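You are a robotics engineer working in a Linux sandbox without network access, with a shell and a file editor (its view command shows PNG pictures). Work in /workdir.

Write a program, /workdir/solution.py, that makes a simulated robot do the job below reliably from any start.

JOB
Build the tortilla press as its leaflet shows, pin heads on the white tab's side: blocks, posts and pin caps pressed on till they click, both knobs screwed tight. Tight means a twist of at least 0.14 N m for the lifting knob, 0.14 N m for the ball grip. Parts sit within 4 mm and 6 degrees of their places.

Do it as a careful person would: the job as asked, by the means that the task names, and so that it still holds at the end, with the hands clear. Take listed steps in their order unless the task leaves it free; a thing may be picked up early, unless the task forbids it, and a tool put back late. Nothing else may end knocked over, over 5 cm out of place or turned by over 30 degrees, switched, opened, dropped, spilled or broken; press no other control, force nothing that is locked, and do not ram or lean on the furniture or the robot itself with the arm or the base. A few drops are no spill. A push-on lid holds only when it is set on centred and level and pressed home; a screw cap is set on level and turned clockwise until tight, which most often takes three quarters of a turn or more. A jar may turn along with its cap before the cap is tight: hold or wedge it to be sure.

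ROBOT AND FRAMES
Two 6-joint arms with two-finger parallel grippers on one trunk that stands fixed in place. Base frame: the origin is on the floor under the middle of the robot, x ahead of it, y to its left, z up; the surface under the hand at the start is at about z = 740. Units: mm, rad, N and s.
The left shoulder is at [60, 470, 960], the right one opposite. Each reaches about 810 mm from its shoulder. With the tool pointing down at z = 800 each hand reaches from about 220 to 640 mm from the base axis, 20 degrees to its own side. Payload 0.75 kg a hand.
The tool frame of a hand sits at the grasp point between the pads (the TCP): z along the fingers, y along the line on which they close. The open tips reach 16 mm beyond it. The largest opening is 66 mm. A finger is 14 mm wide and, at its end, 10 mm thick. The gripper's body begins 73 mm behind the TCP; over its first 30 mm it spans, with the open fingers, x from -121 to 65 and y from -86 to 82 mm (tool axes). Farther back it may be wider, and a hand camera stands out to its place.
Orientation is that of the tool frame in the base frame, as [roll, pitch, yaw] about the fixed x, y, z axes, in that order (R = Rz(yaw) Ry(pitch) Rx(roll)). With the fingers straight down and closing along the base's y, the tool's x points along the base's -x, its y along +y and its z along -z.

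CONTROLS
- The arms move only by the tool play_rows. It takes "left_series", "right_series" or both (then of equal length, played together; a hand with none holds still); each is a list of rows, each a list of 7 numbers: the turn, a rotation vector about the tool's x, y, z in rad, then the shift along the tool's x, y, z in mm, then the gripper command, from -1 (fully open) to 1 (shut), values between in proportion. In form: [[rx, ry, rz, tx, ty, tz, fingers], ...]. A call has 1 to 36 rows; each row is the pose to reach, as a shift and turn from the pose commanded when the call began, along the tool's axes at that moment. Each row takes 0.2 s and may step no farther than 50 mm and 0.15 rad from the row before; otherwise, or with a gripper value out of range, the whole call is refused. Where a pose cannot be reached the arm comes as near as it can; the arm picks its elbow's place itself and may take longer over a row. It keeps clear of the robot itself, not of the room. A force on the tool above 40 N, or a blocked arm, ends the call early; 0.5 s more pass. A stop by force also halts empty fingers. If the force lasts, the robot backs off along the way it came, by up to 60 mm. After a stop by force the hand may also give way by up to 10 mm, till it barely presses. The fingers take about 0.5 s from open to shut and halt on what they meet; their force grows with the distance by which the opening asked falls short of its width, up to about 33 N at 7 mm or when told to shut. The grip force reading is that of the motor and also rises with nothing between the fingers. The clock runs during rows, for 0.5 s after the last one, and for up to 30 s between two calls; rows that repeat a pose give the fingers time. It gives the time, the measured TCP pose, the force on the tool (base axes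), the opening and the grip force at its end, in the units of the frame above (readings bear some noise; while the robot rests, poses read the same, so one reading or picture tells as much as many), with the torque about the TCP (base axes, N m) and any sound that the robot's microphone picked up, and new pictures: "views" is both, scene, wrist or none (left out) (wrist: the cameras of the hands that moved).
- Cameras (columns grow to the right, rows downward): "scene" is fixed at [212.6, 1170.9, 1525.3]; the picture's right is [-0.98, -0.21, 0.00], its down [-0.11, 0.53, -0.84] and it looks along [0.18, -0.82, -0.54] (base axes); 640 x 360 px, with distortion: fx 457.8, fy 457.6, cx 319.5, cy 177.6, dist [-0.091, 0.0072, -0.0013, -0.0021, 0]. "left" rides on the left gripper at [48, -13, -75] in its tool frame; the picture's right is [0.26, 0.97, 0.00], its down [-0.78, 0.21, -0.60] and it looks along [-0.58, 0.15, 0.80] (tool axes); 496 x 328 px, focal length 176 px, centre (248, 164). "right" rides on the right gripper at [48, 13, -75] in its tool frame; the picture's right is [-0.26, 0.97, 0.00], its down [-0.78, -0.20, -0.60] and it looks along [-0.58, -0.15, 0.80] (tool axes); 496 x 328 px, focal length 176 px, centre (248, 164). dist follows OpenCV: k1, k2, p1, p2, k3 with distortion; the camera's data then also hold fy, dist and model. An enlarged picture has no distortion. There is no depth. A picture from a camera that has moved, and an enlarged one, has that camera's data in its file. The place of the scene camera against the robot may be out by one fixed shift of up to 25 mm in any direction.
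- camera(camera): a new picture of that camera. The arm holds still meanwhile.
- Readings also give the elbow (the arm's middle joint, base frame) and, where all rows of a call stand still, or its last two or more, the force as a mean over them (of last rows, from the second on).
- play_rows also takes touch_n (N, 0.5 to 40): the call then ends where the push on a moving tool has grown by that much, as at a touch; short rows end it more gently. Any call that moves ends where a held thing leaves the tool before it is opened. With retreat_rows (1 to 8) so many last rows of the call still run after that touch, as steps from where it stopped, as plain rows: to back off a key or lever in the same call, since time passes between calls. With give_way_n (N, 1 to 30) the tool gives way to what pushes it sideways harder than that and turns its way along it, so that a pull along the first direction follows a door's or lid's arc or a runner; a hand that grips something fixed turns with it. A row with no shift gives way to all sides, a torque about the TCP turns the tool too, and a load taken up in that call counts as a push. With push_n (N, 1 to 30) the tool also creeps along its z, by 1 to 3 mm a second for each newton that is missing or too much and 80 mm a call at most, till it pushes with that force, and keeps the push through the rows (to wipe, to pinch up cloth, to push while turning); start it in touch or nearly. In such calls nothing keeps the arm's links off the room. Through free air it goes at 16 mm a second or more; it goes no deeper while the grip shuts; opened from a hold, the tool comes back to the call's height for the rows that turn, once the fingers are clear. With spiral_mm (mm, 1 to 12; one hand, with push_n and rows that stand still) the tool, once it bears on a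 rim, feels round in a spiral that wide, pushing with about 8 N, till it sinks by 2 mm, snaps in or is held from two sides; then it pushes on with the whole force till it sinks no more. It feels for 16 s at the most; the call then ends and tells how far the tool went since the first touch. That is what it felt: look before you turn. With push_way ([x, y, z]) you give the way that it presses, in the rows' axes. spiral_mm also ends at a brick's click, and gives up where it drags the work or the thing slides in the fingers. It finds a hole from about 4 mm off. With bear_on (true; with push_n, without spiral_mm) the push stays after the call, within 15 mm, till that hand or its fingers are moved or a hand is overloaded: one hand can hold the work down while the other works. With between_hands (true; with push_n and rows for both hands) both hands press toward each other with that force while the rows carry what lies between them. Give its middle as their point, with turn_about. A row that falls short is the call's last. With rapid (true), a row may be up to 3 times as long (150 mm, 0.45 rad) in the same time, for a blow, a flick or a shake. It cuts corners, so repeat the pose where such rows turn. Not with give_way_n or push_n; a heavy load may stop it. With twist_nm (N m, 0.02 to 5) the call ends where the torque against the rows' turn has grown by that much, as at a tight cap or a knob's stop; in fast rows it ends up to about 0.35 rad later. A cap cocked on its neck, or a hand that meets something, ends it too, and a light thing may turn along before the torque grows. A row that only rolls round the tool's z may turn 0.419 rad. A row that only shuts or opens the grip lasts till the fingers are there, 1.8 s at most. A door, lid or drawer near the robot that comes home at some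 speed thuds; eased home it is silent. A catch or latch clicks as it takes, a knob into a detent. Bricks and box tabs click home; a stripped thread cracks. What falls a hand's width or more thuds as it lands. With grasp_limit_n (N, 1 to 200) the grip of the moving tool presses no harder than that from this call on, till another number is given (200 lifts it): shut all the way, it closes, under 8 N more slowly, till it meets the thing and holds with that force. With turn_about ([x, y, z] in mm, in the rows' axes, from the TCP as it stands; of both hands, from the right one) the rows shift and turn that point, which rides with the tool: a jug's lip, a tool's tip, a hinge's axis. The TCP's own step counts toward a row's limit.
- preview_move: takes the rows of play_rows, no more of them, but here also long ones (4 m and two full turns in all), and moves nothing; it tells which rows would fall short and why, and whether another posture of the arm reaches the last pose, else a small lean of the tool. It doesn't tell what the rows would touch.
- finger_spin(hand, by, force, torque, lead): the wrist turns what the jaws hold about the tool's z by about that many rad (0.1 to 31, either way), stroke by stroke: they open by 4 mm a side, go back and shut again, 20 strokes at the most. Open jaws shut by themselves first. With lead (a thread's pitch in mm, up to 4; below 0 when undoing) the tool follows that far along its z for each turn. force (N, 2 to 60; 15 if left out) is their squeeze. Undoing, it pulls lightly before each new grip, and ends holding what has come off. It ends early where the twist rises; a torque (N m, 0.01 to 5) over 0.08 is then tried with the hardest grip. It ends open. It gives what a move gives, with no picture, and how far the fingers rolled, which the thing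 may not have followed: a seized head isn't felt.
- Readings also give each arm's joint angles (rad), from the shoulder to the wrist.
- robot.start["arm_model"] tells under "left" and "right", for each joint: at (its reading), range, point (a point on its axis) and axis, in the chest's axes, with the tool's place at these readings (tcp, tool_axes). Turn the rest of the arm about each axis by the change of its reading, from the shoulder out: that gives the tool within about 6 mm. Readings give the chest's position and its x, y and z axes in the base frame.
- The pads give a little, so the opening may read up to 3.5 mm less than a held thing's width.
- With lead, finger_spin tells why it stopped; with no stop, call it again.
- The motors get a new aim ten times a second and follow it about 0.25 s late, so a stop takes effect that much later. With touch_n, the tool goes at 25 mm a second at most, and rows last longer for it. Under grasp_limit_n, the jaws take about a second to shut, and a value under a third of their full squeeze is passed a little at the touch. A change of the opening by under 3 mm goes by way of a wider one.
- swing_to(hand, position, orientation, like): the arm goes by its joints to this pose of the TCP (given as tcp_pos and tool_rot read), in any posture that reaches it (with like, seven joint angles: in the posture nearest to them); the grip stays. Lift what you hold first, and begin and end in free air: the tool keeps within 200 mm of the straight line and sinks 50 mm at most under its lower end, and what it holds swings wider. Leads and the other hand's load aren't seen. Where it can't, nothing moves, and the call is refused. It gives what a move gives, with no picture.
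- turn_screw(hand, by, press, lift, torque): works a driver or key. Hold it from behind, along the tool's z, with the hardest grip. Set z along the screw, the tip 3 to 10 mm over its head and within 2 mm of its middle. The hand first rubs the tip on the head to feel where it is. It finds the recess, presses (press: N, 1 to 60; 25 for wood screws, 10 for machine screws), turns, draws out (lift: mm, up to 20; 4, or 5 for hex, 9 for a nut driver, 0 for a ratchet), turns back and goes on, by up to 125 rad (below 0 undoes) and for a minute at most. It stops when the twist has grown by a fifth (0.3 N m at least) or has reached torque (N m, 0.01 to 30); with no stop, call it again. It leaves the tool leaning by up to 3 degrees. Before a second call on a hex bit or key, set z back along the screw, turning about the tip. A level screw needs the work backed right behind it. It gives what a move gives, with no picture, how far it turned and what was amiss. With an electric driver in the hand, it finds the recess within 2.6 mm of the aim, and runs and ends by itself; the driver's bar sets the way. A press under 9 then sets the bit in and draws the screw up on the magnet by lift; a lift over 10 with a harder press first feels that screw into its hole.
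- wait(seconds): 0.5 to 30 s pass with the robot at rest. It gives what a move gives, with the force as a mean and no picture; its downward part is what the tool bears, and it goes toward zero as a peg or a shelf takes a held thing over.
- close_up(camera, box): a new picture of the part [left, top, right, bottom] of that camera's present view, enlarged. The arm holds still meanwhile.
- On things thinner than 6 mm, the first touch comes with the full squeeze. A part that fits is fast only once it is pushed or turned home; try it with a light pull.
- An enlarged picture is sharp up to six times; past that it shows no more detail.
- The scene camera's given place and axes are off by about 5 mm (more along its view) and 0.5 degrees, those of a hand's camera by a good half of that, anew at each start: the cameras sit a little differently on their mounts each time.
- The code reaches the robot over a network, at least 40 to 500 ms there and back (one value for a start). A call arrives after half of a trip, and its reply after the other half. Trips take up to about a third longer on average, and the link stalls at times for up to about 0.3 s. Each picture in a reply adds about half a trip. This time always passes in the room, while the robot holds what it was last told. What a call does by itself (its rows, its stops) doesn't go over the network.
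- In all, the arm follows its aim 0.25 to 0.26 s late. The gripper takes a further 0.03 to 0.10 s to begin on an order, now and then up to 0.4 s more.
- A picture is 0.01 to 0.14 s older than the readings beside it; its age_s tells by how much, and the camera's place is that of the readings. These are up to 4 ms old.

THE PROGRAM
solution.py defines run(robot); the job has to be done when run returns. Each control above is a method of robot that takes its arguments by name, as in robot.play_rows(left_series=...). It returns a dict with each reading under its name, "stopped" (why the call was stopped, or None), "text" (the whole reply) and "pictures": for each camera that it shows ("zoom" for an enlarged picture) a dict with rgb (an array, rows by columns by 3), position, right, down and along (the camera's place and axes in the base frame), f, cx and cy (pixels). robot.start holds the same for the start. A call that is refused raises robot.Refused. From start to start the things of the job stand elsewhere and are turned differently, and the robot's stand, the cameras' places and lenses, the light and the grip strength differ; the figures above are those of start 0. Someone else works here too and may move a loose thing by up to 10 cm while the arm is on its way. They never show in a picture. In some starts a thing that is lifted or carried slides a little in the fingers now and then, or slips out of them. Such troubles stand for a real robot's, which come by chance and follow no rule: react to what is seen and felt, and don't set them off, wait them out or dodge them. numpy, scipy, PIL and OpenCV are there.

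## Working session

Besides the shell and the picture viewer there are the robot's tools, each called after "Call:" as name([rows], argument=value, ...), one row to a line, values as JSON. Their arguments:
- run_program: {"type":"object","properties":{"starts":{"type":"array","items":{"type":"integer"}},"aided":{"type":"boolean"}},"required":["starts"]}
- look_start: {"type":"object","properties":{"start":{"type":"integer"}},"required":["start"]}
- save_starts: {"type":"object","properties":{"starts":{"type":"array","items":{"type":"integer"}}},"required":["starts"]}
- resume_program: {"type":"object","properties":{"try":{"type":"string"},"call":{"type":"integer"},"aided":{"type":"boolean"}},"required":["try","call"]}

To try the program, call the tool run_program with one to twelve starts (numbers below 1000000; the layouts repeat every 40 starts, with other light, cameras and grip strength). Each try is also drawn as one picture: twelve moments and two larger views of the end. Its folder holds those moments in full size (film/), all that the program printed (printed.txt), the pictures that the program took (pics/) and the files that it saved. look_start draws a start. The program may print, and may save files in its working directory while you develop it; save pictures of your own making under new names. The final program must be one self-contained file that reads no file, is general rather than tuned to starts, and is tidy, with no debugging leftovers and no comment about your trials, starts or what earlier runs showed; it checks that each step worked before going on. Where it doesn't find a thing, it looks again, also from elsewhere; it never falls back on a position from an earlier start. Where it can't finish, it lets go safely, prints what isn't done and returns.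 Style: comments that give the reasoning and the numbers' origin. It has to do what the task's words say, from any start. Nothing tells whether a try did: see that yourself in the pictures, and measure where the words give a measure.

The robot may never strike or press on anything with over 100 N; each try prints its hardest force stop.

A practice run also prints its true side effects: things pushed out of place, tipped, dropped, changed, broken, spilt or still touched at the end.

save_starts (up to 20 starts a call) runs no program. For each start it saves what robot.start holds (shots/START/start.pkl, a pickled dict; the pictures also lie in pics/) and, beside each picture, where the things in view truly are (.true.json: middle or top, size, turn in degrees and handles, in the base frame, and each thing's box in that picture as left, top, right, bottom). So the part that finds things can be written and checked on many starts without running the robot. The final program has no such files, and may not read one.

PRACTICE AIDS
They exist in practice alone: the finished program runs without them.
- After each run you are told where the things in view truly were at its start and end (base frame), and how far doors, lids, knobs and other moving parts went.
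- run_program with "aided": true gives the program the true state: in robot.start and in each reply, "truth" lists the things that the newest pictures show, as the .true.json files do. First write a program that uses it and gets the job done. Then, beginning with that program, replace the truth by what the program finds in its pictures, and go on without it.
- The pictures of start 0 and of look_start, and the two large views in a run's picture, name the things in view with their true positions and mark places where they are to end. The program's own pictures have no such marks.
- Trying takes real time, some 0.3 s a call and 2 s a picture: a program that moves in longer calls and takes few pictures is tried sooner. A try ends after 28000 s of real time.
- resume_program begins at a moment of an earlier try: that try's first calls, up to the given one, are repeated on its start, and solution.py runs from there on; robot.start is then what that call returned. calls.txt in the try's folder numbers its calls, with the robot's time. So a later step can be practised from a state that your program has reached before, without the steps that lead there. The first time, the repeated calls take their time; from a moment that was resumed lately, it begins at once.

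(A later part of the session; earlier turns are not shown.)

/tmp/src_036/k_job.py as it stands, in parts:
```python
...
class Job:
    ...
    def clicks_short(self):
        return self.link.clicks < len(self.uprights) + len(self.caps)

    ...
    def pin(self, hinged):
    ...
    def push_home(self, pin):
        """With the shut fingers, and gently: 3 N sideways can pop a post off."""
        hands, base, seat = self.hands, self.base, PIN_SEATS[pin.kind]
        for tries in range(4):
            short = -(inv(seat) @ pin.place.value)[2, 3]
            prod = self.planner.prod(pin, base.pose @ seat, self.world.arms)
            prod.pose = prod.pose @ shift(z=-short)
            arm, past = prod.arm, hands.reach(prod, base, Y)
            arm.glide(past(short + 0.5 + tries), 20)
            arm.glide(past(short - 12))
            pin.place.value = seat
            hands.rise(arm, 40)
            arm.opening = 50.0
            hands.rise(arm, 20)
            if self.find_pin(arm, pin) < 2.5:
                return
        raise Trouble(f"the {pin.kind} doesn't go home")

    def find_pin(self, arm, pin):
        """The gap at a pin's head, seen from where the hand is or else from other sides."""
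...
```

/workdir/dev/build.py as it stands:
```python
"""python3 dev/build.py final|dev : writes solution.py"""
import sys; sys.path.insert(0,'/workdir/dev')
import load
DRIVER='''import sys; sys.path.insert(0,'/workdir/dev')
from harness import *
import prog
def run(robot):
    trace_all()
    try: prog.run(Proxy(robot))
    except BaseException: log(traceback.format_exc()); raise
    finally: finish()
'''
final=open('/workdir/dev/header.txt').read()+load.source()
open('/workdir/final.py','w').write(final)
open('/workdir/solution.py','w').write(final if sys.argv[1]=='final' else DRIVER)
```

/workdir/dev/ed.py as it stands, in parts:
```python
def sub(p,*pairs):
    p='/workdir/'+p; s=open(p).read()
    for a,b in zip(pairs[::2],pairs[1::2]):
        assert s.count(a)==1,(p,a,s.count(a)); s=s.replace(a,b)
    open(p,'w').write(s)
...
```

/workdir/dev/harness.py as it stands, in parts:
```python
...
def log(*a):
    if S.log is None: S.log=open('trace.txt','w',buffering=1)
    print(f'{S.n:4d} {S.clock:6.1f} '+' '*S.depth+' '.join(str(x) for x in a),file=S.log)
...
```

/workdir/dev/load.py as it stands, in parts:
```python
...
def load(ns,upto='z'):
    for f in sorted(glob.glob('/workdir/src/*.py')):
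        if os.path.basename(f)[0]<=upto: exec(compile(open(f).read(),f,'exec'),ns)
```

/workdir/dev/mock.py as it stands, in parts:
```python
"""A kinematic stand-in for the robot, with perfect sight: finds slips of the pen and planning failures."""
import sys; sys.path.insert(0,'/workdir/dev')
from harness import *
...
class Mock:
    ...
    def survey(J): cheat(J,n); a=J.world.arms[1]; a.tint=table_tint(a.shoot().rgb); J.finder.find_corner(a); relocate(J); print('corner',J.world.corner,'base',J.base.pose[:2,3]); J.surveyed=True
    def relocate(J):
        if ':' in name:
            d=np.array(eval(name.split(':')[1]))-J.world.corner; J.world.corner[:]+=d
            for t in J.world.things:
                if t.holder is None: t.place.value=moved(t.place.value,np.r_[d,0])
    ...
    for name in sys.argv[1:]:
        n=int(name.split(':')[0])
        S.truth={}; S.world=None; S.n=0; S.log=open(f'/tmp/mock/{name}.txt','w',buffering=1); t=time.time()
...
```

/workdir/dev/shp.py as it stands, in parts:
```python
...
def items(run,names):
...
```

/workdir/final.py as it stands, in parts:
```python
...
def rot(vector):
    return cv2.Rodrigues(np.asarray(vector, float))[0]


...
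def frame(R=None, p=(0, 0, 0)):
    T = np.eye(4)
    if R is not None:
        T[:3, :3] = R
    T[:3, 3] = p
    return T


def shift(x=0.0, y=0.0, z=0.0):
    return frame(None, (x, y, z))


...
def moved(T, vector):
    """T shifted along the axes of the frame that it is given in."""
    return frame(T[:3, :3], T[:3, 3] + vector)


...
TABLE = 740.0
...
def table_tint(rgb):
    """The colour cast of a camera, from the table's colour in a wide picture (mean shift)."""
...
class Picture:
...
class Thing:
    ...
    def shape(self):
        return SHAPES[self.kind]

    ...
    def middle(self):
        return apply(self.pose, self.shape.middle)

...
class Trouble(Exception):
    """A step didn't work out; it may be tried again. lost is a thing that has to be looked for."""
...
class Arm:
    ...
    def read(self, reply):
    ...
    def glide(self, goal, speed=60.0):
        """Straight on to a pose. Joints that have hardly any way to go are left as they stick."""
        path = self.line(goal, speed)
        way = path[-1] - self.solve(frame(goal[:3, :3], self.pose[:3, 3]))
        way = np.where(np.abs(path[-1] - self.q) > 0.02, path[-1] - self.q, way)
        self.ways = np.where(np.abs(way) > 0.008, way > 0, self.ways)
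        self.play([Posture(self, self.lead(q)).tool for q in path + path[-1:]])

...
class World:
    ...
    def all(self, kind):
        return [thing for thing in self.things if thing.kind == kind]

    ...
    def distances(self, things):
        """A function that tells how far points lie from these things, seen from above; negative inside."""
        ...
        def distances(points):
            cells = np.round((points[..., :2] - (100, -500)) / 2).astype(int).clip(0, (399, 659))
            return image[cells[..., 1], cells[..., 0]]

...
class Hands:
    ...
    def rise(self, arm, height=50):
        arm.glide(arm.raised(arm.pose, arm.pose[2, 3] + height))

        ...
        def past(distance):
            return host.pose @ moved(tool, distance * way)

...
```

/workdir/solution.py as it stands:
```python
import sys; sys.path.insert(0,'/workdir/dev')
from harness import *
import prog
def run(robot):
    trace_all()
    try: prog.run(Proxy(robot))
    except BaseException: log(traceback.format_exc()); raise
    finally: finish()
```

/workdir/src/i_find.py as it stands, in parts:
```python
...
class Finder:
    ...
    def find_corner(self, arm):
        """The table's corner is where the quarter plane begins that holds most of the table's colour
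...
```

```bash
cd /workdir; cat > /tmp/e2.py <<'EOF'
import sys; sys.path.insert(0,'/workdir/dev')
from ed import *
p='src/k_job.py'
sub(p,'''            arm.glide(past(short + 0.5 + tries), 20)
            arm.glide(past(short - 12))
            pin.place.value = seat
            hands.rise(arm, 40)
            arm.opening = 50.0
            hands.rise(arm, 20)
            if self.find_pin(arm, pin) < 2.5:
                return
''','''            # In steps of 7 mm at the most, so that a post that pops loose is not pushed over.
            for depth in np.linspace(0, short + 0.5 + tries, max(int(short / 7), 0) + 2)[1:]:
                arm.glide(past(depth), 20)
                if self.clicks_short():
                    break
            arm.glide(past(min(depth, short) - 12))
            pin.place.value = seat @ shift(z=min(depth - short, 0))
            hands.rise(arm, 40)
            arm.opening = 50.0
            hands.rise(arm, 20)
            if self.find_pin(arm, pin) < 2.5:
                return
            if self.clicks_short():
                raise Trouble(f"the {pin.kind} has popped a block or post loose")
''')
EOF
python3 /tmp/e2.py
cat > /tmp/lay.py <<'EOF'
import json,numpy as np
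rows={}
for n in range(30):
    d={}
    for c in ('scene','left','right'):
        for t in json.load(open(f'/workdir/shots/{n}/pics/000_{c}.true.json'))['things']: d[t['name'],tuple(t['centre'])]=t
    sv=[t for (k,_),t in d.items() if k=='sieve disc']; mp=[t for (k,_),t in d.items() if k=='mill paddle']
    c=np.array(sv[0]['centre'][:2])-(100,835) if sv else np.array(mp[0]['centre'][:2])-(235,830) if mp else None
    rows[n]=c,d
    print(n,c,len(d),' '.join(f"{k.split()[-1]}({t['centre'][0]-c[0]:.0f},{t['centre'][1]-c[1]:.0f},{t['yaw']:.0f})" for (k,_),t in sorted(d.items(),key=lambda e:e[0][0]) if c is not None and k in('press base','top plate','pressing disc','press lever','pin rest','hinge block','lever post','lifting knob','ball grip')))
EOF
python3 /tmp/lay.py
```

```text
0 None 15 
1 None 16 
2 None 15 
3 None 15 
4 None 15 
5 None 15 
6 None 16 
7 None 15 
8 None 16 
9 None 15 
10 None 15 
11 None 15 
12 None 16 
13 None 15 
14 None 16 
15 None 16 
16 None 16 
17 None 16 
18 None 15 
19 None 15 
20 None 15 
21 None 16 
22 None 15 
23 None 16 
24 None 15 
25 None 15 
26 None 16 
27 None 16 
28 None 15 
29 None 16 
```

```bash
cd /workdir; cat > /tmp/lay.py <<'EOF'
import sys; sys.path.insert(0,'/workdir/dev')
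from harness import *
from prog import *
import json, mock
out={}
for n in range(30):
    d={}
    for c in ('scene','left','right'):
        for t in json.load(open(f'/workdir/shots/{n}/pics/000_{c}.true.json'))['things']: d[t['name'],tuple(t['centre'])]=t
    J=Job(mock.Mock(n)); a=J.world.arms[1]; a.tint=table_tint(a.lens.rgb); a.shoot=lambda: Picture(J.link.robot.start['pictures']['right'],a.tint); J.finder.find_corner(a); c0=J.world.corner.copy(); c=np.round(c0/50)*50
    out[n]=c0
    print(n,c0,' '.join(f"{k.split()[-1]}({t['centre'][0]-c[0]:.0f},{t['centre'][1]-c[1]:.0f},{t['yaw']:.0f})" for (k,_),t in sorted(d.items(),key=lambda e:e[0][0]) if k in('press base','top plate','pressing disc','press lever','pin rest','hinge block','lever post','lifting knob','ball grip')))
EOF
python3 /tmp/lay.py
```

```text
0 [ 245. -254.] grip(179,67,23) block(401,106,-23) block(199,218,87) post(151,188,-91) post(56,150,25) knob(108,94,95) rest(279,151,-90) base(140,384,-94) lever(305,381,-101) disc(275,613,-85) plate(97,610,88)
1 [ 305. -239.] grip(232,39,-7) block(369,106,-136) block(83,74,-19) post(111,183,36) post(20,158,16) knob(87,124,28) rest(225,140,-90) base(101,355,-91) lever(241,361,-104) disc(220,625,-91) plate(47,638,-86)
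2 [ 245. -227.] grip(186,62,-103) block(33,268,103) block(154,167,118) post(121,65,-57) post(273,282,-58) knob(93,185,166) rest(275,140,-90) base(155,348,-91) lever(386,184,90) disc(298,570,11) plate(106,643,-83)
3 [ 248. -245.] grip(130,155,43) block(113,57,71) block(169,41,-41) post(392,75,6) post(45,206,59) knob(50,138,-52) rest(287,138,-82) base(156,350,-91) lever(297,414,-87) disc(349,660,-109) plate(110,617,-80)
4 [ 233. -245.] grip(111,57,118) block(121,141,-17) block(50,194,-57) post(369,221,-113) post(351,52,90) knob(42,252,50) rest(242,148,-96) base(178,379,93) lever(323,417,-89) disc(311,652,178) plate(113,624,-80)
5 [ 257. -239.] grip(122,64,115) block(45,196,-64) block(57,125,-58) post(358,259,29) post(33,296,-73) knob(106,199,37) rest(311,121,-77) base(145,365,-90) lever(320,396,63) disc(297,621,-89) plate(116,628,-82)
6 [ 260. -260.] grip(70,41,-160) block(72,188,84) block(159,42,-168) post(314,323,-85) post(386,77,65) knob(144,143,31) rest(244,139,-92) base(128,357,-90) lever(270,354,-89) disc(303,642,-89) plate(99,584,-84)
7 [ 230. -245.] grip(242,38,75) block(98,199,-12) block(39,230,-88) post(366,124,54) post(146,84,73) knob(111,137,84) rest(275,140,-90) base(168,363,-92) lever(306,431,-90) disc(423,622,87) plate(160,641,-89)
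8 [ 269. -251.] grip(399,67,100) block(69,102,45) block(177,64,-180) post(232,301,-104) post(184,153,-90) knob(130,170,34) rest(301,151,-84) base(107,372,90) lever(321,355,-96) disc(286,615,7) plate(105,635,-84)
9 [ 254. -251.] grip(143,33,128) block(67,306,-76) block(76,158,54) post(355,205,-131) post(233,35,-62) knob(141,129,177) rest(252,150,-99) base(177,369,-89) lever(346,351,-114) disc(301,605,-105) plate(94,634,-95)
10 [ 278. -251.] grip(70,161,-63) block(164,184,-106) block(70,86,57) post(156,64,150) post(146,112,160) knob(36,24,-90) rest(284,119,-85) base(151,358,-92) lever(306,359,-105) disc(294,594,154) plate(105,602,-98)
11 [ 260. -260.] grip(133,176,35) block(196,184,0) block(298,312,45) post(230,132,5) post(365,46,49) knob(305,44,120) rest(332,155,-86) base(104,346,-94) lever(243,363,-95) disc(336,615,-91) plate(110,596,-76)
12 [ 200. -308.] grip(462,147,102) block(370,216,95) block(137,88,-145) post(143,171,-99) post(73,110,-82) knob(356,64,-11) rest(240,135,-83) base(152,348,-92) lever(294,392,-74) disc(299,590,-90) plate(128,635,-88)
13 [ 281. -206.] grip(237,39,92) block(111,109,113) block(250,306,84) post(214,357,-171) post(12,91,165) knob(35,34,28) rest(225,140,-90) base(79,357,-101) lever(316,263,-94) disc(287,665,99) plate(65,622,-86)
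14 [ 233. -131.] grip(339,85,-16) block(163,46,-174) block(248,307,-147) post(249,428,94) post(126,146,-84) knob(40,73,-76) rest(245,157,-88) base(103,374,-85) lever(310,362,-93) disc(299,590,-90) plate(124,616,-95)
15 [ 215. -224.] grip(379,140,14) block(151,113,-169) block(148,158,-148) post(384,339,-145) post(385,279,166) knob(72,136,154) rest(275,140,-90) base(152,347,-85) lever(276,350,-91) disc(305,601,-81) plate(114,588,-81)
16 [ 254. -152.] grip(105,77,141) block(53,154,49) block(178,171,16) post(36,453,-86) post(172,86,-90) knob(41,50,-74) rest(295,132,-72) base(145,365,-90) lever(317,356,-69) disc(305,580,-83) plate(119,632,-96)
17 [ 302. -263.] grip(21,46,152) block(38,180,26) block(208,269,114) post(106,167,33) post(77,99,171) knob(242,34,82) rest(227,146,-105) base(72,372,-91) lever(277,371,-86) disc(290,600,-10) plate(59,641,-80)
18 [305. -98.] grip(344,26,-27) block(55,209,80) block(117,173,-34) post(345,251,105) post(128,62,109) knob(47,98,-109) rest(275,140,-90) base(121,376,-90) lever(282,385,-81) disc(355,634,179) plate(126,620,74)
19 [ 242. -266.] grip(69,116,24) block(375,122,-59) block(48,193,97) post(315,34,-88) post(169,134,-157) knob(55,319,75) rest(275,140,-90) base(185,354,-95) lever(332,380,-90) disc(318,656,2) plate(133,624,-93)
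20 [ 233. -239.] grip(284,256,-24) block(77,115,40) block(167,49,-65) post(369,300,18) post(249,24,-115) knob(102,171,160) rest(289,136,-91) base(123,361,-81) lever(296,417,-79) disc(281,639,171) plate(119,590,-90)
21 [ 227. -197.] grip(33,154,-115) block(121,66,-77) block(35,74,92) post(108,184,168) post(326,253,119) knob(85,133,-145) rest(225,140,-90) base(136,365,-95) lever(265,343,-90) disc(268,615,-85) plate(71,604,-96)
22 [ 260. -260.] grip(154,62,-5) block(42,185,-71) block(68,110,-6) post(200,141,70) post(145,219,-158) knob(71,52,80) rest(294,154,-89) base(133,374,-94) lever(256,362,-87) disc(320,627,-179) plate(113,610,-98)
23 [ 257. -242.] grip(87,178,152) block(228,278,-81) block(166,139,-83) post(353,215,168) post(268,51,109) knob(56,53,-57) rest(254,163,-85) base(103,371,-88) lever(300,368,-90) disc(297,573,-91) plate(122,633,-85)
24 [ 239. -302.] grip(162,100,-41) block(48,139,-18) block(56,73,-99) post(149,168,-112) post(290,38,21) knob(386,125,95) rest(275,140,-90) base(145,351,-93) lever(310,332,-63) disc(320,572,171) plate(141,629,-99)
25 [ 251. -161.] grip(81,130,-28) block(89,207,-177) block(284,34,-14) post(158,59,-134) post(348,288,40) knob(97,43,-1) rest(279,139,-95) base(190,353,96) lever(300,368,-90) disc(315,631,-87) plate(124,608,91)
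26 [ 227. -218.] grip(58,191,-168) block(97,97,45) block(138,173,79) post(291,429,23) post(302,240,-60) knob(25,121,-156) rest(278,128,-94) base(104,365,-91) lever(213,359,-87) disc(247,626,-174) plate(63,584,-91)
27 [ 281. -206.] grip(-3,218,-87) block(77,191,-71) block(76,131,152) post(14,158,-77) post(103,64,-143) knob(160,32,170) rest(234,150,-78) base(122,369,-96) lever(280,377,-105) disc(249,590,-90) plate(76,598,-86)
28 [ 497. -365.] grip(-132,292,166) block(-85,445,92) block(87,489,8) post(-142,447,96) post(34,639,75) knob(-118,381,109) base(-122,623,-88) lever(91,637,90) disc(49,840,-90) plate(-127,895,-88)
29 [ 257. -161.] grip(106,188,116) block(46,82,95) block(165,179,117) post(50,137,-177) post(52,200,101) knob(105,60,129) rest(308,135,-74) base(175,371,-82) lever(335,359,-77) disc(279,592,-89) plate(103,628,-86)
```

```bash
cd /workdir; python3 - <<'EOF'
s=open('dev/mock.py').read()
s=s.replace("""    def relocate(J):
""","""    def scatter(J,seed):
        rng=np.random.default_rng(seed); w=J.world; big=[t for t in w.things if t.kind in NOMINAL]
        old=np.round(np.mean([t.middle[:2]-NOMINAL[t.kind] for t in big],0)/50)*50
        while True:
            c=np.array([rng.choice([200,250,250,300]),rng.choice([-300,-250,-250,-200,-150,-100])],float)
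            far=lambda p: min(np.linalg.norm(p[:2]-a.shoulder[:2]) for a in w.arms)
            if all(far(t.middle+np.r_[c-old,0])<705 for t in w.things if t.root in big): break
        w.corner[:]=c
        for t in big: t.place.value=moved(t.place.value,np.r_[c-old,0])
        done=[]; dist=w.distances(big)
        for t in w.things:
            if t.holder is None and t not in big:
                while True:
                    p=np.r_[c+rng.uniform((30,25),(420,450)),TABLE]
                    if far(p)<705 and dist(p)>t.shape.reach*0+42 and all(np.linalg.norm(p-q)>52 for q in done): break
                done.append(p); t.place.value=frame(rot(rng.uniform(-3.14,3.14)*Z),p)
        log('layout',[(t.kind,t.middle[:2].round()) for t in w.things])
    NOMINAL=dict(rest=(275,140),base=(145,362),lever=(300,370),disc=(300,615),plate=(115,620))
    def relocate(J):
        if 'r' in name: return scatter(J,int(name.split('r')[1]))
""")
s=s.replace("n=int(name.split(':')[0])","n=int(name.split(':')[0].split('r')[0])")
open('dev/mock.py','w').write(s)
EOF
python3 dev/build.py dev; timeout 280 python3 dev/mock.py 25r1 2>&1 | tail; head -3 /tmp/mock/25r1.txt | cut -c1-700
```

```text
corner [ 250. -200.] base [440. 153.]
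The tortilla press is built.
25r1 516 1093 cpu 60
   0    0.0 #### step survey
   2    0.0 layout [('base', array([440., 153.])), ('disc', array([566., 431.])), ('plate', array([374., 407.])), ('lever', array([550., 168.])), ('block', array([ 651., -114.])), ('block', array([332.,  -4.])), ('post', array([662., 234.])), ('post', array([295.,  50.])), ('knob', array([613.,  77.])), ('ball', array([ 355., -140.])), ('rest', array([529., -61.])), ('long pin', array([537., -11.])), ('short pin', array([524., -43.])), ('cap', array([528., -78.])), ('cap', array([ 525., -112.]))]
   2    0.0 corner [ 250. -200.]
```

```bash
cd /workdir; rm -rf /tmp/snap; mkdir -p /tmp/snap; L=""; for k in $(seq 2 50); do n=$(( (k*7) % 30 )); [ $n = 28 ] && n=4; L="$L ${n}r$k"; done; nohup nice -n 19 python3 dev/mock.py $L > /tmp/m3.txt 2>&1 &
sleep 3; free -m
```

```text
               total        used        free      shared  buff/cache   available
Mem:            3987         461        3305          13         497        3526
Swap:              0           0           0
```

Call:
run_program(starts=[66,98,65,44,48,50,52,41,46,47,49,55])

```text
start 66: the program ran to its end; ended at 1666 s after 991 calls; force stops 0; side effects: none; picture: runs/038_start66/film.png
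truly, at the start (base frame, mm): press base middle [354.0, 165.0, 756.0], turned -91.0 degrees; pressing disc middle [497.0, 426.0, 751.0], turned -174.0 degrees; top plate middle [313.0, 384.0, 759.0], turned -91.0 degrees; press lever middle [463.0, 159.0, 756.0], turned -87.0 degrees; long pin middle [536.0, -23.0, 758.0], turned 86.0 degrees; short pin middle [522.0, -56.0, 758.0], turned 86.0 degrees; hinge block middle [347.0, -103.0, 753.0], turned 45.0 degrees; hinge block middle [388.0, -27.0, 753.0], turned 79.0 degrees; lever post middle [541.0, 229.0, 773.0], turned 23.0 degrees; lever post middle [552.0, 40.0, 773.0], turned -60.0 degrees; pin cap middle [527.0, -89.0, 757.0], turned 86.0 degrees; pin cap middle [524.0, -123.0, 757.0], turned 86.0 degrees; lifting knob middle [275.0, -79.0, 750.0], turned -156.0 degrees; ball grip middle [308.0, -9.0, 759.0], turned -168.0 degrees; pin rest middle [528.0, -72.0, 748.0], turned -94.0 degrees; tortilla press leaflet middle [728.0, 181.0, 873.0], turned -88.0 degrees
truly, at the end (base frame, mm): press base middle [372.0, 106.0, 756.0], turned -29.0 degrees; pressing disc middle [365.0, 92.0, 770.0], turned -30.0 degrees; top plate middle [359.0, 114.0, 783.0], turned -29.0 degrees; press lever middle [364.0, 110.0, 818.0], turned -29.0 degrees; long pin middle [292.0, 150.0, 772.0], turned 151.0 degrees; short pin middle [452.0, 59.0, 811.0], turned 151.0 degrees; hinge block middle [277.0, 125.0, 775.0], turned -29.0 degrees; hinge block middle [306.0, 177.0, 775.0], turned -27.0 degrees; lever post middle [461.0, 77.0, 795.0], turned -29.0 degrees; lever post middle [442.0, 44.0, 795.0], turned 151.0 degrees; pin cap middle [470.0, 91.0, 811.0], turned 151.0 degrees; pin cap middle [315.0, 191.0,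 772.0], turned 151.0 degrees; lifting knob middle [383.0, 41.0, 792.0], turned -169.0 degrees; ball grip middle [279.0, 158.0, 842.0], turned -146.0 degrees; mill paddle middle [435.0, 630.0, 786.0], turned 120.0 degrees; sieve disc middle [300.0, 635.0, 751.0], turned 90.0 degrees
press cap 1 on: the press has slipped from between the hands
The tortilla press is built.
calls 991 clock 1665.7 real 2307 cpu 159

start 98: the program ran to its end; ended at 1269 s after 750 calls; force stops 0; side effects: p post b on the floor; p short on the floor; picture: runs/038_start98/film.png
truly, at the start (base frame, mm): press base middle [421.0, 276.0, 756.0], turned -90.0 degrees; pressing disc middle [655.0, 534.0, 751.0], turned 179.0 degrees; top plate middle [426.0, 520.0, 759.0], turned 74.0 degrees; press lever middle [582.0, 285.0, 756.0], turned -81.0 degrees; long pin middle [579.0, 90.0, 758.0], turned 90.0 degrees; short pin middle [568.0, 56.0, 758.0], turned 90.0 degrees; hinge block middle [355.0, 109.0, 753.0], turned 80.0 degrees; hinge block middle [417.0, 73.0, 753.0], turned -34.0 degrees; lever post middle [645.0, 151.0, 773.0], turned 105.0 degrees; lever post middle [428.0, -38.0, 773.0], turned 109.0 degrees; pin cap middle [575.0, 23.0, 757.0], turned 90.0 degrees; pin cap middle [575.0, -11.0, 757.0], turned 90.0 degrees; lifting knob middle [347.0, -3.0, 750.0], turned -109.0 degrees; ball grip middle [644.0, -74.0, 759.0], turned -27.0 degrees; sieve disc middle [400.0, 735.0, 751.0], turned 90.0 degrees; mill paddle middle [535.0, 730.0, 786.0], turned 120.0 degrees
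truly, at the end (base frame, mm): press base middle [422.0, 275.0, 756.0], turned -89.0 degrees; pressing disc middle [406.0, 274.0, 770.0], turned -90.0 degrees; top plate middle [423.0, 290.0, 783.0], turned -89.0 degrees; press lever middle [422.0, 285.0, 818.0], turned -89.0 degrees; long pin middle [420.0, 367.0, 772.0], turned 91.0 degrees; short pin middle [242.0, 447.0, 19.0], turned -21.0 degrees; hinge block middle [391.0, 367.0, 775.0], turned -89.0 degrees; hinge block middle [451.0, 368.0, 775.0], turned -89.0 degrees; lever post middle [442.0, 184.0, 795.0], turned 91.0 degrees; pin cap middle [575.0, 23.0, 757.0], turned 90.0 degrees; pin cap middle [575.0, -11.0, 757.0], turned 90.0 degrees; lifting knob middle [371.0, 233.0, 792.0], turned -59.0 degrees; ball grip middle [644.0, -74.0, 759.0], turned -27.0 degrees; sieve disc middle [400.0, 735.0, 751.0], turned 90.0 degrees; mill paddle middle [535.0, 730.0, 786.0], turned 120.0 degrees
press block 1 on: the block is not where it was
push the short pin in: the base is not where it was
push the short pin in: the base is not where it was
push the short pin in: the short pin is not in its holes
push the short pin in: the short pin is not where it was
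push the short pin in: the short pin is not where it was
push the short pin in: the short pin is not where it was
push the short pin in: the short pin is not where it was
push the short pin in: there is no room to slide the press to where the hands can work on it
Not done: push the short pin in; press cap 1 on; press cap 2 on; screw the ball grip tight; make sure of the blocks and posts; set plate and lever straight
calls 750 clock 1269.0 real 1714 cpu 107

start 65: the program ran to its end; ended at 1833 s after 1020 calls; force stops 0; side effects: none; picture: runs/038_start65/film.png
truly, at the start (base frame, mm): press base middle [440.0, 203.0, 756.0], turned 96.0 degrees; pressing disc middle [565.0, 481.0, 751.0], turned -87.0 degrees; top plate middle [373.0, 458.0, 759.0], turned 91.0 degrees; press lever middle [550.0, 218.0, 756.0], turned -90.0 degrees; long pin middle [537.0, 39.0, 758.0], turned 85.0 degrees; short pin middle [523.0, 6.0, 758.0], turned 85.0 degrees; hinge block middle [339.0, 57.0, 753.0], turned -177.0 degrees; hinge block middle [534.0, -115.0, 753.0], turned -14.0 degrees; lever post middle [408.0, -91.0, 773.0], turned -134.0 degrees; lever post middle [597.0, 139.0, 773.0], turned 40.0 degrees; pin cap middle [527.0, -28.0, 757.0], turned 85.0 degrees; pin cap middle [525.0, -62.0, 757.0], turned 85.0 degrees; lifting knob middle [347.0, -107.0, 750.0], turned -1.0 degrees; ball grip middle [331.0, -20.0, 759.0], turned -28.0 degrees; pin rest middle [529.0, -11.0, 748.0], turned -95.0 degrees; tortilla press leaflet middle [755.0, 138.0, 873.0], turned -86.0 degrees
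truly, at the end (base frame, mm): press base middle [358.0, 4.0, 756.0], turned 90.0 degrees; pressing disc middle [376.0, 4.0, 770.0], turned 88.0 degrees; top plate middle [358.0, -11.0, 783.0], turned 89.0 degrees; press lever middle [341.0, 226.0, 771.0], turned 85.0 degrees; long pin middle [359.0, -87.0, 772.0], turned -91.0 degrees; short pin middle [355.0, 326.0, 758.0], turned -99.0 degrees; hinge block middle [327.0, -87.0, 775.0], turned 89.0 degrees; hinge block middle [387.0, -88.0, 775.0], turned -91.0 degrees; lever post middle [370.0, 307.0, 760.0], turned -8.0 degrees; lever post middle [333.0, 330.0, 773.0], turned 83.0 degrees; pin cap middle [311.0, -86.0, 772.0], turned -91.0 degrees; pin cap middle [523.0, -59.0, 757.0], turned 84.0 degrees; lifting knob middle [412.0, 44.0, 792.0], turned 125.0 degrees; ball grip middle [332.0, -123.0, 761.0], turned -22.0 degrees; sieve disc middle [350.0, 685.0, 751.0], turned 90.0 degrees; mill paddle middle [485.0, 680.0, 786.0], turned 120.0 degrees
press cap 2 on: the base is not where it was
press cap 2 on: the base is not where it was
press cap 2 on: the fingers missed the lever
press cap 2 on: the fingers missed the lever
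press cap 2 on: the fingers missed the lever
press cap 2 on: the fingers missed the lever
press cap 2 on: the fingers missed the lever
press cap 2 on: the fingers missed the lever
Not done: press cap 2 on; screw the ball grip tight; make sure of the blocks and posts; set plate and lever straight
calls 1020 clock 1833.1 real 2302 cpu 143

start 44: the program ran to its end; ended at 1681 s after 1044 calls; force stops 0; side effects: none; picture: runs/038_start44/film.png
truly, at the start (base frame, mm): press base middle [428.0, 129.0, 756.0], turned 94.0 degrees; pressing disc middle [561.0, 402.0, 751.0], turned 178.0 degrees; top plate middle [363.0, 374.0, 759.0], turned -80.0 degrees; press lever middle [573.0, 167.0, 756.0], turned -89.0 degrees; long pin middle [502.0, -52.0, 758.0], turned 84.0 degrees; short pin middle [487.0, -85.0, 758.0], turned 84.0 degrees; hinge block middle [371.0, -109.0, 753.0], turned -17.0 degrees; hinge block middle [300.0, -55.0, 753.0], turned -57.0 degrees; lever post middle [619.0, -29.0, 773.0], turned -113.0 degrees; lever post middle [601.0, -198.0, 773.0], turned 90.0 degrees; pin cap middle [490.0, -119.0, 757.0], turned 84.0 degrees; pin cap middle [486.0, -153.0, 757.0], turned 84.0 degrees; lifting knob middle [292.0, 2.0, 750.0], turned 50.0 degrees; ball grip middle [361.0, -193.0, 759.0], turned 118.0 degrees; pin rest middle [492.0, -102.0, 748.0], turned -96.0 degrees
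truly, at the end (base frame, mm): press base middle [407.0, 61.0, 756.0], turned 47.0 degrees; pressing disc middle [420.0, 51.0, 770.0], turned 47.0 degrees; top plate middle [397.0, 50.0, 783.0], turned 47.0 degrees; press lever middle [399.0, 54.0, 818.0], turned 47.0 degrees; long pin middle [346.0, -6.0, 772.0], turned -133.0 degrees; short pin middle [470.0, 128.0, 811.0], turned -133.0 degrees; hinge block middle [366.0, -27.0, 775.0], turned 47.0 degrees; hinge block middle [322.0, 14.0, 775.0], turned -133.0 degrees; lever post middle [455.0, 142.0, 795.0], turned -133.0 degrees; lever post middle [483.0, 116.0, 795.0], turned -132.0 degrees; pin cap middle [311.0, 26.0, 772.0], turned -133.0 degrees; pin cap middle [443.0, 153.0, 811.0], turned -133.0 degrees; lifting knob middle [473.0, 56.0, 792.0], turned 59.0 degrees; ball grip middle [332.0, -17.0, 842.0], turned 22.0 degrees; sieve disc middle [350.0, 585.0, 751.0], turned 90.0 degrees; mill paddle middle [485.0, 580.0, 786.0], turned 120.0 degrees
lay the plate on: the plate is not where it was
make sure of the blocks and posts: something is in the hand's way
The tortilla press is built.
calls 1044 clock 1681.1 real 2333 cpu 156

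start 48: the program ran to its end; ended at 2148 s after 1279 calls; force stops 0; side effects: none; picture: runs/038_start48/film.png
truly, at the start (base frame, mm): press base middle [357.0, 122.0, 756.0], turned 90.0 degrees; pressing disc middle [536.0, 365.0, 751.0], turned 7.0 degrees; top plate middle [355.0, 385.0, 759.0], turned -84.0 degrees; press lever middle [571.0, 105.0, 756.0], turned -96.0 degrees; long pin middle [549.0, -49.0, 758.0], turned 96.0 degrees; short pin middle [542.0, -84.0, 758.0], turned 96.0 degrees; hinge block middle [319.0, -148.0, 753.0], turned 45.0 degrees; hinge block middle [427.0, -186.0, 753.0], turned -180.0 degrees; lever post middle [482.0, 51.0, 773.0], turned -104.0 degrees; lever post middle [434.0, -97.0, 773.0], turned -90.0 degrees; pin cap middle [552.0, -116.0, 757.0], turned 96.0 degrees; pin cap middle [556.0, -150.0, 757.0], turned 96.0 degrees; lifting knob middle [380.0, -80.0, 750.0], turned 34.0 degrees; ball grip middle [649.0, -183.0, 759.0], turned 100.0 degrees; pin rest middle [551.0, -99.0, 748.0], turned -84.0 degrees
truly, at the end (base frame, mm): press base middle [369.0, 61.0, 756.0], turned 110.0 degrees; pressing disc middle [386.0, 68.0, 770.0], turned 110.0 degrees; top plate middle [374.0, 48.0, 783.0], turned 110.0 degrees; press lever middle [372.0, 53.0, 818.0], turned 109.0 degrees; long pin middle [402.0, -24.0, 772.0], turned -70.0 degrees; short pin middle [338.0, 149.0, 811.0], turned -70.0 degrees; hinge block middle [372.0, -35.0, 775.0], turned 110.0 degrees; hinge block middle [429.0, -15.0, 775.0], turned 111.0 degrees; lever post middle [320.0, 141.0, 795.0], turned -68.0 degrees; lever post middle [355.0, 154.0, 795.0], turned -70.0 degrees; pin cap middle [357.0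, -40.0, 772.0], turned -70.0 degrees; pin cap middle [304.0, 136.0, 811.0], turned -70.0 degrees; lifting knob middle [404.0, 118.0, 792.0], turned -161.0 degrees; ball grip middle [404.0, -39.0, 842.0], turned -174.0 degrees; sieve disc middle [350.0, 585.0, 751.0], turned 90.0 degrees; mill paddle middle [485.0, 580.0, 786.0], turned 120.0 degrees
push the long pin in: the base is not where it was
push the long pin in: the base is not where it was
press cap 1 on: the press has slipped from between the hands
press cap 1 on: the base is not where it was
press cap 2 on: the arm was stopped: stopped in row 3 (right hand): the arm was blocked; the commanded pose is now the measured one
The tortilla press is built.
calls 1279 clock 2147.8 real 2757 cpu 207

start 50: the program ran to its end; ended at 1906 s after 1098 calls; force stops 0; side effects: none; picture: runs/038_start50/film.png
truly, at the start (base frame, mm): press base middle [451.0, 108.0, 756.0], turned -92.0 degrees; pressing disc middle [594.0, 344.0, 751.0], turned 154.0 degrees; top plate middle [405.0, 352.0, 759.0], turned -98.0 degrees; press lever middle [606.0, 109.0, 756.0], turned -105.0 degrees; long pin middle [584.0, -80.0, 758.0], turned 95.0 degrees; short pin middle [576.0, -115.0, 758.0], turned 95.0 degrees; hinge block middle [464.0, -66.0, 753.0], turned -106.0 degrees; hinge block middle [370.0, -164.0, 753.0], turned 57.0 degrees; lever post middle [456.0, -186.0, 773.0], turned 150.0 degrees; lever post middle [446.0, -138.0, 773.0], turned 160.0 degrees; pin cap middle [586.0, -148.0, 757.0], turned 95.0 degrees; pin cap middle [589.0, -182.0, 757.0], turned 95.0 degrees; lifting knob middle [336.0, -226.0, 750.0], turned -90.0 degrees; ball grip middle [370.0, -89.0, 759.0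], turned -63.0 degrees; pin rest middle [584.0, -131.0, 748.0], turned -85.0 degrees
truly, at the end (base frame, mm): press base middle [461.0, 127.0, 756.0], turned -34.0 degrees; pressing disc middle [452.0, 113.0, 770.0], turned -34.0 degrees; top plate middle [448.0, 136.0, 783.0], turned -34.0 degrees; press lever middle [451.0, 133.0, 818.0], turned -34.0 degrees; long pin middle [384.0, 178.0, 772.0], turned 147.0 degrees; short pin middle [536.0, 74.0, 811.0], turned 147.0 degrees; hinge block middle [401.0, 204.0, 775.0], turned -34.0 degrees; hinge block middle [368.0, 154.0, 775.0], turned -34.0 degrees; lever post middle [526.0, 60.0, 795.0], turned -33.0 degrees; lever post middle [547.0, 91.0, 795.0], turned -33.0 degrees; pin cap middle [556.0, 104.0, 811.0], turned 147.0 degrees; pin cap middle [410.0, 218.0, 772.0], turned 147.0 degrees; lifting knob middle [465.0, 62.0, 792.0], turned 29.0 degrees; ball grip middle [370.0, 187.0, 842.0], turned 25.0 degrees; sieve disc middle [400.0, 585.0, 751.0], turned 90.0 degrees; mill paddle middle [535.0, 580.0, 786.0], turned 120.0 degrees
press post 2 on: the post can't be seen in the fingers
The tortilla press is built.
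calls 1098 clock 1906.0 real 2546 cpu 139

start 52: the program ran to its end; ended at 822 s after 757 calls; force stops 0; side effects: none; picture: runs/038_start52/film.png
truly, at the start (base frame, mm): press base middle [352.0, 48.0, 756.0], turned -92.0 degrees; pressing disc middle [499.0, 290.0, 751.0], turned -90.0 degrees; top plate middle [328.0, 336.0, 759.0], turned -88.0 degrees; press lever middle [494.0, 92.0, 756.0], turned -74.0 degrees; long pin middle [438.0, -114.0, 758.0], turned 97.0 degrees; short pin middle [431.0, -150.0, 758.0], turned 97.0 degrees; hinge block middle [570.0, -84.0, 753.0], turned 95.0 degrees; hinge block middle [337.0, -211.0, 753.0], turned -145.0 degrees; lever post middle [343.0, -129.0, 773.0], turned -99.0 degrees; lever post middle [273.0, -190.0, 773.0], turned -82.0 degrees; pin cap middle [442.0, -182.0, 757.0], turned 97.0 degrees; pin cap middle [446.0, -215.0, 757.0], turned 97.0 degrees; lifting knob middle [556.0, -236.0, 750.0], turned -11.0 degrees; ball grip middle [662.0, -153.0, 759.0], turned 102.0 degrees; pin rest middle [440.0, -165.0, 748.0], turned -83.0 degrees; tortilla press leaflet middle [719.0, 114.0, 873.0], turned -88.0 degrees
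truly, at the end (base frame, mm): press base middle [352.0, 48.0, 756.0], turned -92.0 degrees; pressing disc middle [499.0, 290.0, 751.0], turned -90.0 degrees; top plate middle [328.0, 336.0, 759.0], turned -88.0 degrees; press lever middle [494.0, 92.0, 756.0], turned -74.0 degrees; long pin middle [438.0, -114.0, 758.0], turned 97.0 degrees; short pin middle [431.0, -150.0, 758.0], turned 97.0 degrees; hinge block middle [337.0, -211.0, 753.0], turned -145.0 degrees; lever post middle [343.0, -129.0, 773.0], turned -99.0 degrees; lever post middle [273.0, -190.0, 773.0], turned -82.0 degrees; pin cap middle [442.0, -182.0, 757.0], turned 97.0 degrees; pin cap middle [446.0, -215.0, 757.0], turned 97.0 degrees; lifting knob middle [556.0, -236.0, 750.0], turned -11.0 degrees; ball grip middle [662.0, -153.0, 759.0], turned 102.0 degrees; sieve disc middle [300.0, 535.0, 751.0], turned 90.0 degrees; mill paddle middle [435.0, 530.0, 786.0], turned 120.0 degrees; thumb nut middle [455.0, 620.0, 749.0], turned 90.0 degrees
find the parts: can't find the ball
find the parts: can't find the ball
find the parts: can't find the ball
find the parts: can't find the ball
find the parts: can't find the ball
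find the parts: can't find the ball
find the parts: can't find the ball
find the parts: can't find the ball
Not done: find the parts; press block 1 on; press block 2 on; press post 1 on; press post 2 on; lay the disc in; lay the plate on; push the long pin in; screw the lifting knob tight; lay the lever between the posts; push the short pin in; press cap 1 on; press cap 2 on; screw the ball grip tight; make sure of the blocks and posts; set plate and lever straight
calls 757 clock 821.6 real 1026 cpu 91

start 41: the program ran to its end; ended at 1706 s after 1080 calls; force stops 0; side effects: none; picture: runs/038_start41/film.png
truly, at the start (base frame, mm): press base middle [401.0, 105.0, 756.0], turned -91.0 degrees; pressing disc middle [520.0, 375.0, 751.0], turned -91.0 degrees; top plate middle [347.0, 388.0, 759.0], turned -86.0 degrees; press lever middle [541.0, 111.0, 756.0], turned -104.0 degrees; long pin middle [529.0, -60.0, 758.0], turned 90.0 degrees; short pin middle [518.0, -94.0, 758.0], turned 90.0 degrees; hinge block middle [669.0, -144.0, 753.0], turned -136.0 degrees; hinge block middle [383.0, -176.0, 753.0], turned -19.0 degrees; lever post middle [411.0, -67.0, 773.0], turned 36.0 degrees; lever post middle [320.0, -92.0, 773.0], turned 16.0 degrees; pin cap middle [525.0, -127.0, 757.0], turned 90.0 degrees; pin cap middle [525.0, -161.0, 757.0], turned 90.0 degrees; lifting knob middle [387.0, -126.0, 750.0], turned 28.0 degrees; ball grip middle [532.0, -211.0, 759.0], turned -7.0 degrees; pin rest middle [525.0, -110.0, 748.0], turned -90.0 degrees
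truly, at the end (base frame, mm): press base middle [430.0, 182.0, 756.0], turned -34.0 degrees; pressing disc middle [423.0, 169.0, 770.0], turned -34.0 degrees; top plate middle [417.0, 190.0, 783.0], turned -35.0 degrees; press lever middle [423.0, 187.0, 818.0], turned -34.0 degrees; long pin middle [353.0, 232.0, 772.0], turned 147.0 degrees; short pin middle [506.0, 129.0, 811.0], turned 146.0 degrees; hinge block middle [337.0, 208.0, 775.0], turned 146.0 degrees; hinge block middle [371.0, 258.0, 775.0], turned 146.0 degrees; lever post middle [517.0, 146.0, 795.0], turned 146.0 degrees; lever post middle [496.0, 115.0, 795.0], turned 147.0 degrees; pin cap middle [526.0, 159.0, 811.0], turned 146.0 degrees; pin cap middle [379.0, 272.0, 772.0], turned 147.0 degrees; lifting knob middle [433.0, 115.0, 792.0], turned -41.0 degrees; ball grip middle [342.0, 242.0, 842.0], turned -127.0 degrees; sieve disc middle [350.0, 585.0, 751.0], turned 90.0 degrees; mill paddle middle [485.0, 580.0, 786.0], turned 120.0 degrees
lay the lever between the posts: the lever is not where it was
lay the lever between the posts: the lever has slid in the fingers
lay the lever between the posts: the lever slipped out of the fingers
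The tortilla press is built.
calls 1080 clock 1706.0 real 2262 cpu 135

start 46: the program ran to its end; ended at 1781 s after 999 calls; force stops 0; side effects: none; picture: runs/038_start46/film.png
truly, at the start (base frame, mm): press base middle [378.0, 107.0, 756.0], turned -90.0 degrees; pressing disc middle [552.0, 393.0, 751.0], turned -89.0 degrees; top plate middle [349.0, 334.0, 759.0], turned -84.0 degrees; press lever middle [520.0, 104.0, 756.0], turned -89.0 degrees; long pin middle [499.0, -61.0, 758.0], turned 88.0 degrees; short pin middle [487.0, -95.0, 758.0], turned 88.0 degrees; hinge block middle [322.0, -61.0, 753.0], turned 85.0 degrees; hinge block middle [409.0, -208.0, 753.0], turned -168.0 degrees; lever post middle [564.0, 73.0, 773.0], turned -85.0 degrees; lever post middle [636.0, -173.0, 773.0], turned 65.0 degrees; pin cap middle [493.0, -128.0, 757.0], turned 88.0 degrees; pin cap middle [492.0, -162.0, 757.0], turned 88.0 degrees; lifting knob middle [394.0, -107.0, 750.0], turned 31.0 degrees; ball grip middle [320.0, -209.0, 759.0], turned -160.0 degrees; pin rest middle [494.0, -111.0, 748.0], turned -92.0 degrees
truly, at the end (base frame, mm): press base middle [425.0, 181.0, 756.0], turned -33.0 degrees; pressing disc middle [416.0, 166.0, 770.0], turned -32.0 degrees; top plate middle [413.0, 190.0, 783.0], turned -32.0 degrees; press lever middle [414.0, 187.0, 818.0], turned -32.0 degrees; long pin middle [347.0, 229.0, 772.0], turned 148.0 degrees; short pin middle [501.0, 131.0, 811.0], turned 147.0 degrees; hinge block middle [364.0, 256.0, 775.0], turned -33.0 degrees; hinge block middle [331.0, 205.0, 775.0], turned -33.0 degrees; lever post middle [513.0, 147.0, 795.0], turned -33.0 degrees; lever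 post middle [492.0, 115.0, 795.0], turned 147.0 degrees; pin cap middle [521.0, 162.0, 811.0], turned 147.0 degrees; pin cap middle [373.0, 270.0, 772.0], turned 148.0 degrees; lifting knob middle [432.0, 116.0, 792.0], turned -72.0 degrees; ball grip middle [332.0, 239.0, 842.0], turned 19.0 degrees; sieve disc middle [350.0, 585.0, 751.0], turned 90.0 degrees; mill paddle middle [485.0, 580.0, 786.0], turned 120.0 degrees
lay the plate on: the plate is not where it was
The tortilla press is built.
calls 999 clock 1780.9 real 2334 cpu 117

start 47: the program ran to its end; ended at 1235 s after 848 calls; force stops 0; side effects: none; picture: runs/038_start47/film.png
truly, at the start (base frame, mm): press base middle [418.0, 113.0, 756.0], turned -92.0 degrees; pressing disc middle [673.0, 372.0, 751.0], turned 87.0 degrees; top plate middle [410.0, 391.0, 759.0], turned -89.0 degrees; press lever middle [556.0, 181.0, 756.0], turned -90.0 degrees; long pin middle [529.0, -60.0, 758.0], turned 90.0 degrees; short pin middle [518.0, -94.0, 758.0], turned 90.0 degrees; hinge block middle [348.0, -51.0, 753.0], turned -12.0 degrees; hinge block middle [289.0, -20.0, 753.0], turned -88.0 degrees; lever post middle [616.0, -126.0, 773.0], turned 54.0 degrees; lever post middle [396.0, -166.0, 773.0], turned 73.0 degrees; pin cap middle [525.0, -127.0, 757.0], turned 90.0 degrees; pin cap middle [525.0, -161.0, 757.0], turned 90.0 degrees; lifting knob middle [361.0, -113.0, 750.0], turned 84.0 degrees; ball grip middle [492.0, -212.0, 759.0], turned 75.0 degrees; pin rest middle [525.0, -110.0, 748.0], turned -90.0 degrees
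truly, at the end (base frame, mm): press base middle [418.0, 113.0, 756.0], turned -92.0 degrees; pressing disc middle [403.0, 113.0, 770.0], turned -93.0 degrees; top plate middle [420.0, 128.0, 783.0], turned -92.0 degrees; press lever middle [587.0, 180.0, 750.0], turned -86.0 degrees; long pin middle [418.0, 205.0, 772.0], turned 88.0 degrees; short pin middle [518.0, -94.0, 758.0], turned 90.0 degrees; hinge block middle [452.0, 203.0, 775.0], turned 88.0 degrees; lever post middle [434.0, 20.0, 795.0], turned -92.0 degrees; pin cap middle [525.0, -127.0, 757.0], turned 90.0 degrees; pin cap middle [525.0, -161.0, 757.0], turned 90.0 degrees; lifting knob middle [365.0, 74.0, 792.0], turned -6.0 degrees; ball grip middle [492.0, -212.0, 759.0], turned 75.0 degrees; sieve disc middle [350.0, 585.0, 751.0], turned 90.0 degrees; mill paddle middle [485.0, 580.0, 786.0], turned 120.0 degrees; thumb nut middle [505.0, 670.0, 749.0], turned 90.0 degrees; mill crank middle [585.0, 609.0, 760.0], turned -90.0 degrees
lay the plate on: the plate is not where it was
lay the lever between the posts: the lever can't be seen in the fingers
lay the lever between the posts: the lever slipped out of the fingers
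lay the lever between the posts: the lever is not where it was
lay the lever between the posts: the lever slipped out of the fingers
lay the lever between the posts: the arm was stopped: stopped in row 1 (left hand): the held thing left the tool; the commanded pose is now the measured one
lay the lever between the posts: can't find the lever
lay the lever between the posts: can't find the lever
lay the lever between the posts: can't find the lever
Not done: lay the lever between the posts; push the short pin in; press cap 1 on; press cap 2 on; screw the ball grip tight; make sure of the blocks and posts; set plate and lever straight
calls 848 clock 1235.1 real 1637 cpu 124

start 49: the program ran to its end; ended at 1418 s after 933 calls; force stops 0; side effects: none; picture: runs/038_start49/film.png
truly, at the start (base frame, mm): press base middle [427.0, 119.0, 756.0], turned -89.0 degrees; pressing disc middle [551.0, 355.0, 751.0], turned -105.0 degrees; top plate middle [344.0, 384.0, 759.0], turned -95.0 degrees; press lever middle [596.0, 101.0, 756.0], turned -114.0 degrees; long pin middle [514.0, -51.0, 758.0], turned 81.0 degrees; short pin middle [498.0, -83.0, 758.0], turned 81.0 degrees; hinge block middle [317.0, 56.0, 753.0], turned -76.0 degrees; hinge block middle [326.0, -92.0, 753.0], turned 54.0 degrees; lever post middle [605.0, -45.0, 773.0], turned -131.0 degrees; lever post middle [483.0, -215.0, 773.0], turned -62.0 degrees; pin cap middle [499.0, -117.0, 757.0], turned 81.0 degrees; pin cap middle [494.0, -150.0, 757.0], turned 81.0 degrees; lifting knob middle [391.0, -121.0, 750.0], turned 177.0 degrees; ball grip middle [393.0, -217.0, 759.0], turned 128.0 degrees; pin rest middle [502.0, -100.0, 748.0], turned -99.0 degrees
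truly, at the end (base frame, mm): press base middle [405.0, 134.0, 756.0], turned -32.0 degrees; pressing disc middle [397.0, 120.0, 770.0], turned -32.0 degrees; top plate middle [392.0, 143.0, 783.0], turned -31.0 degrees; press lever middle [397.0, 139.0, 818.0], turned -32.0 degrees; long pin middle [326.0, 182.0, 772.0], turned 149.0 degrees; short pin middle [483.0, 84.0, 811.0], turned 148.0 degrees; hinge block middle [342.0, 208.0, 775.0], turned -32.0 degrees; hinge block middle [311.0, 157.0, 775.0], turned -31.0 degrees; lever post middle [493.0, 102.0, 795.0], turned -32.0 degrees; lever post middle [473.0, 70.0, 795.0], turned -32.0 degrees; pin cap middle [502.0, 115.0, 811.0], turned 148.0 degrees; pin cap middle [350.0, 222.0, 772.0], turned 149.0 degrees; lifting knob middle [413.0, 70.0, 792.0], turned 152.0 degrees; ball grip middle [314.0, 191.0, 842.0], turned -64.0 degrees; sieve disc middle [350.0, 585.0, 751.0], turned 90.0 degrees; mill paddle middle [485.0, 580.0, 786.0], turned 120.0 degrees
lay the lever between the posts: the fingers missed the lever
lay the lever between the posts: the lever has slid in the fingers
The tortilla press is built.
calls 933 clock 1418.0 real 2001 cpu 133

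start 55: the program ran to its end; ended at 1568 s after 995 calls; force stops 0; side effects: none; picture: runs/038_start55/film.png
truly, at the start (base frame, mm): press base middle [352.0, 147.0, 756.0], turned -85.0 degrees; pressing disc middle [505.0, 401.0, 751.0], turned -81.0 degrees; top plate middle [314.0, 388.0, 759.0], turned -81.0 degrees; press lever middle [476.0, 150.0, 756.0], turned -91.0 degrees; long pin middle [479.0, -9.0, 758.0], turned 90.0 degrees; short pin middle [468.0, -43.0, 758.0], turned 90.0 degrees; hinge block middle [351.0, -87.0, 753.0], turned -169.0 degrees; hinge block middle [348.0, -42.0, 753.0], turned -148.0 degrees; lever post middle [584.0, 139.0, 773.0], turned -145.0 degrees; lever post middle [585.0, 79.0, 773.0], turned 166.0 degrees; pin cap middle [475.0, -77.0, 757.0], turned 90.0 degrees; pin cap middle [475.0, -111.0, 757.0], turned 90.0 degrees; lifting knob middle [272.0, -64.0, 750.0], turned 154.0 degrees; ball grip middle [579.0, -60.0, 759.0], turned 14.0 degrees; pin rest middle [475.0, -60.0, 748.0], turned -90.0 degrees; tortilla press leaflet middle [722.0, 187.0, 873.0], turned -89.0 degrees
truly, at the end (base frame, mm): press base middle [306.0, -28.0, 756.0], turned -90.0 degrees; pressing disc middle [291.0, -28.0, 770.0], turned -89.0 degrees; top plate middle [307.0, -12.0, 783.0], turned -89.0 degrees; press lever middle [306.0, -17.0, 818.0], turned -89.0 degrees; long pin middle [304.0, 65.0, 772.0], turned 91.0 degrees; short pin middle [306.0, -121.0, 811.0], turned 91.0 degrees; hinge block middle [276.0, 64.0, 775.0], turned 92.0 degrees; hinge block middle [336.0, 64.0, 775.0], turned 91.0 degrees; lever post middle [326.0, -120.0, 795.0], turned -90.0 degrees; lever post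 middle [288.0, -120.0, 795.0], turned 90.0 degrees; pin cap middle [351.0, 65.0, 772.0], turned 91.0 degrees; pin cap middle [342.0, -120.0, 811.0], turned 91.0 degrees; lifting knob middle [256.0, -68.0, 792.0], turned 38.0 degrees; ball grip middle [304.0, 80.0, 842.0], turned 45.0 degrees; mill paddle middle [435.0, 630.0, 786.0], turned 120.0 degrees; sieve disc middle [300.0, 635.0, 751.0], turned 90.0 degrees
The tortilla press is built.
calls 995 clock 1568.2 real 2124 cpu 130
```

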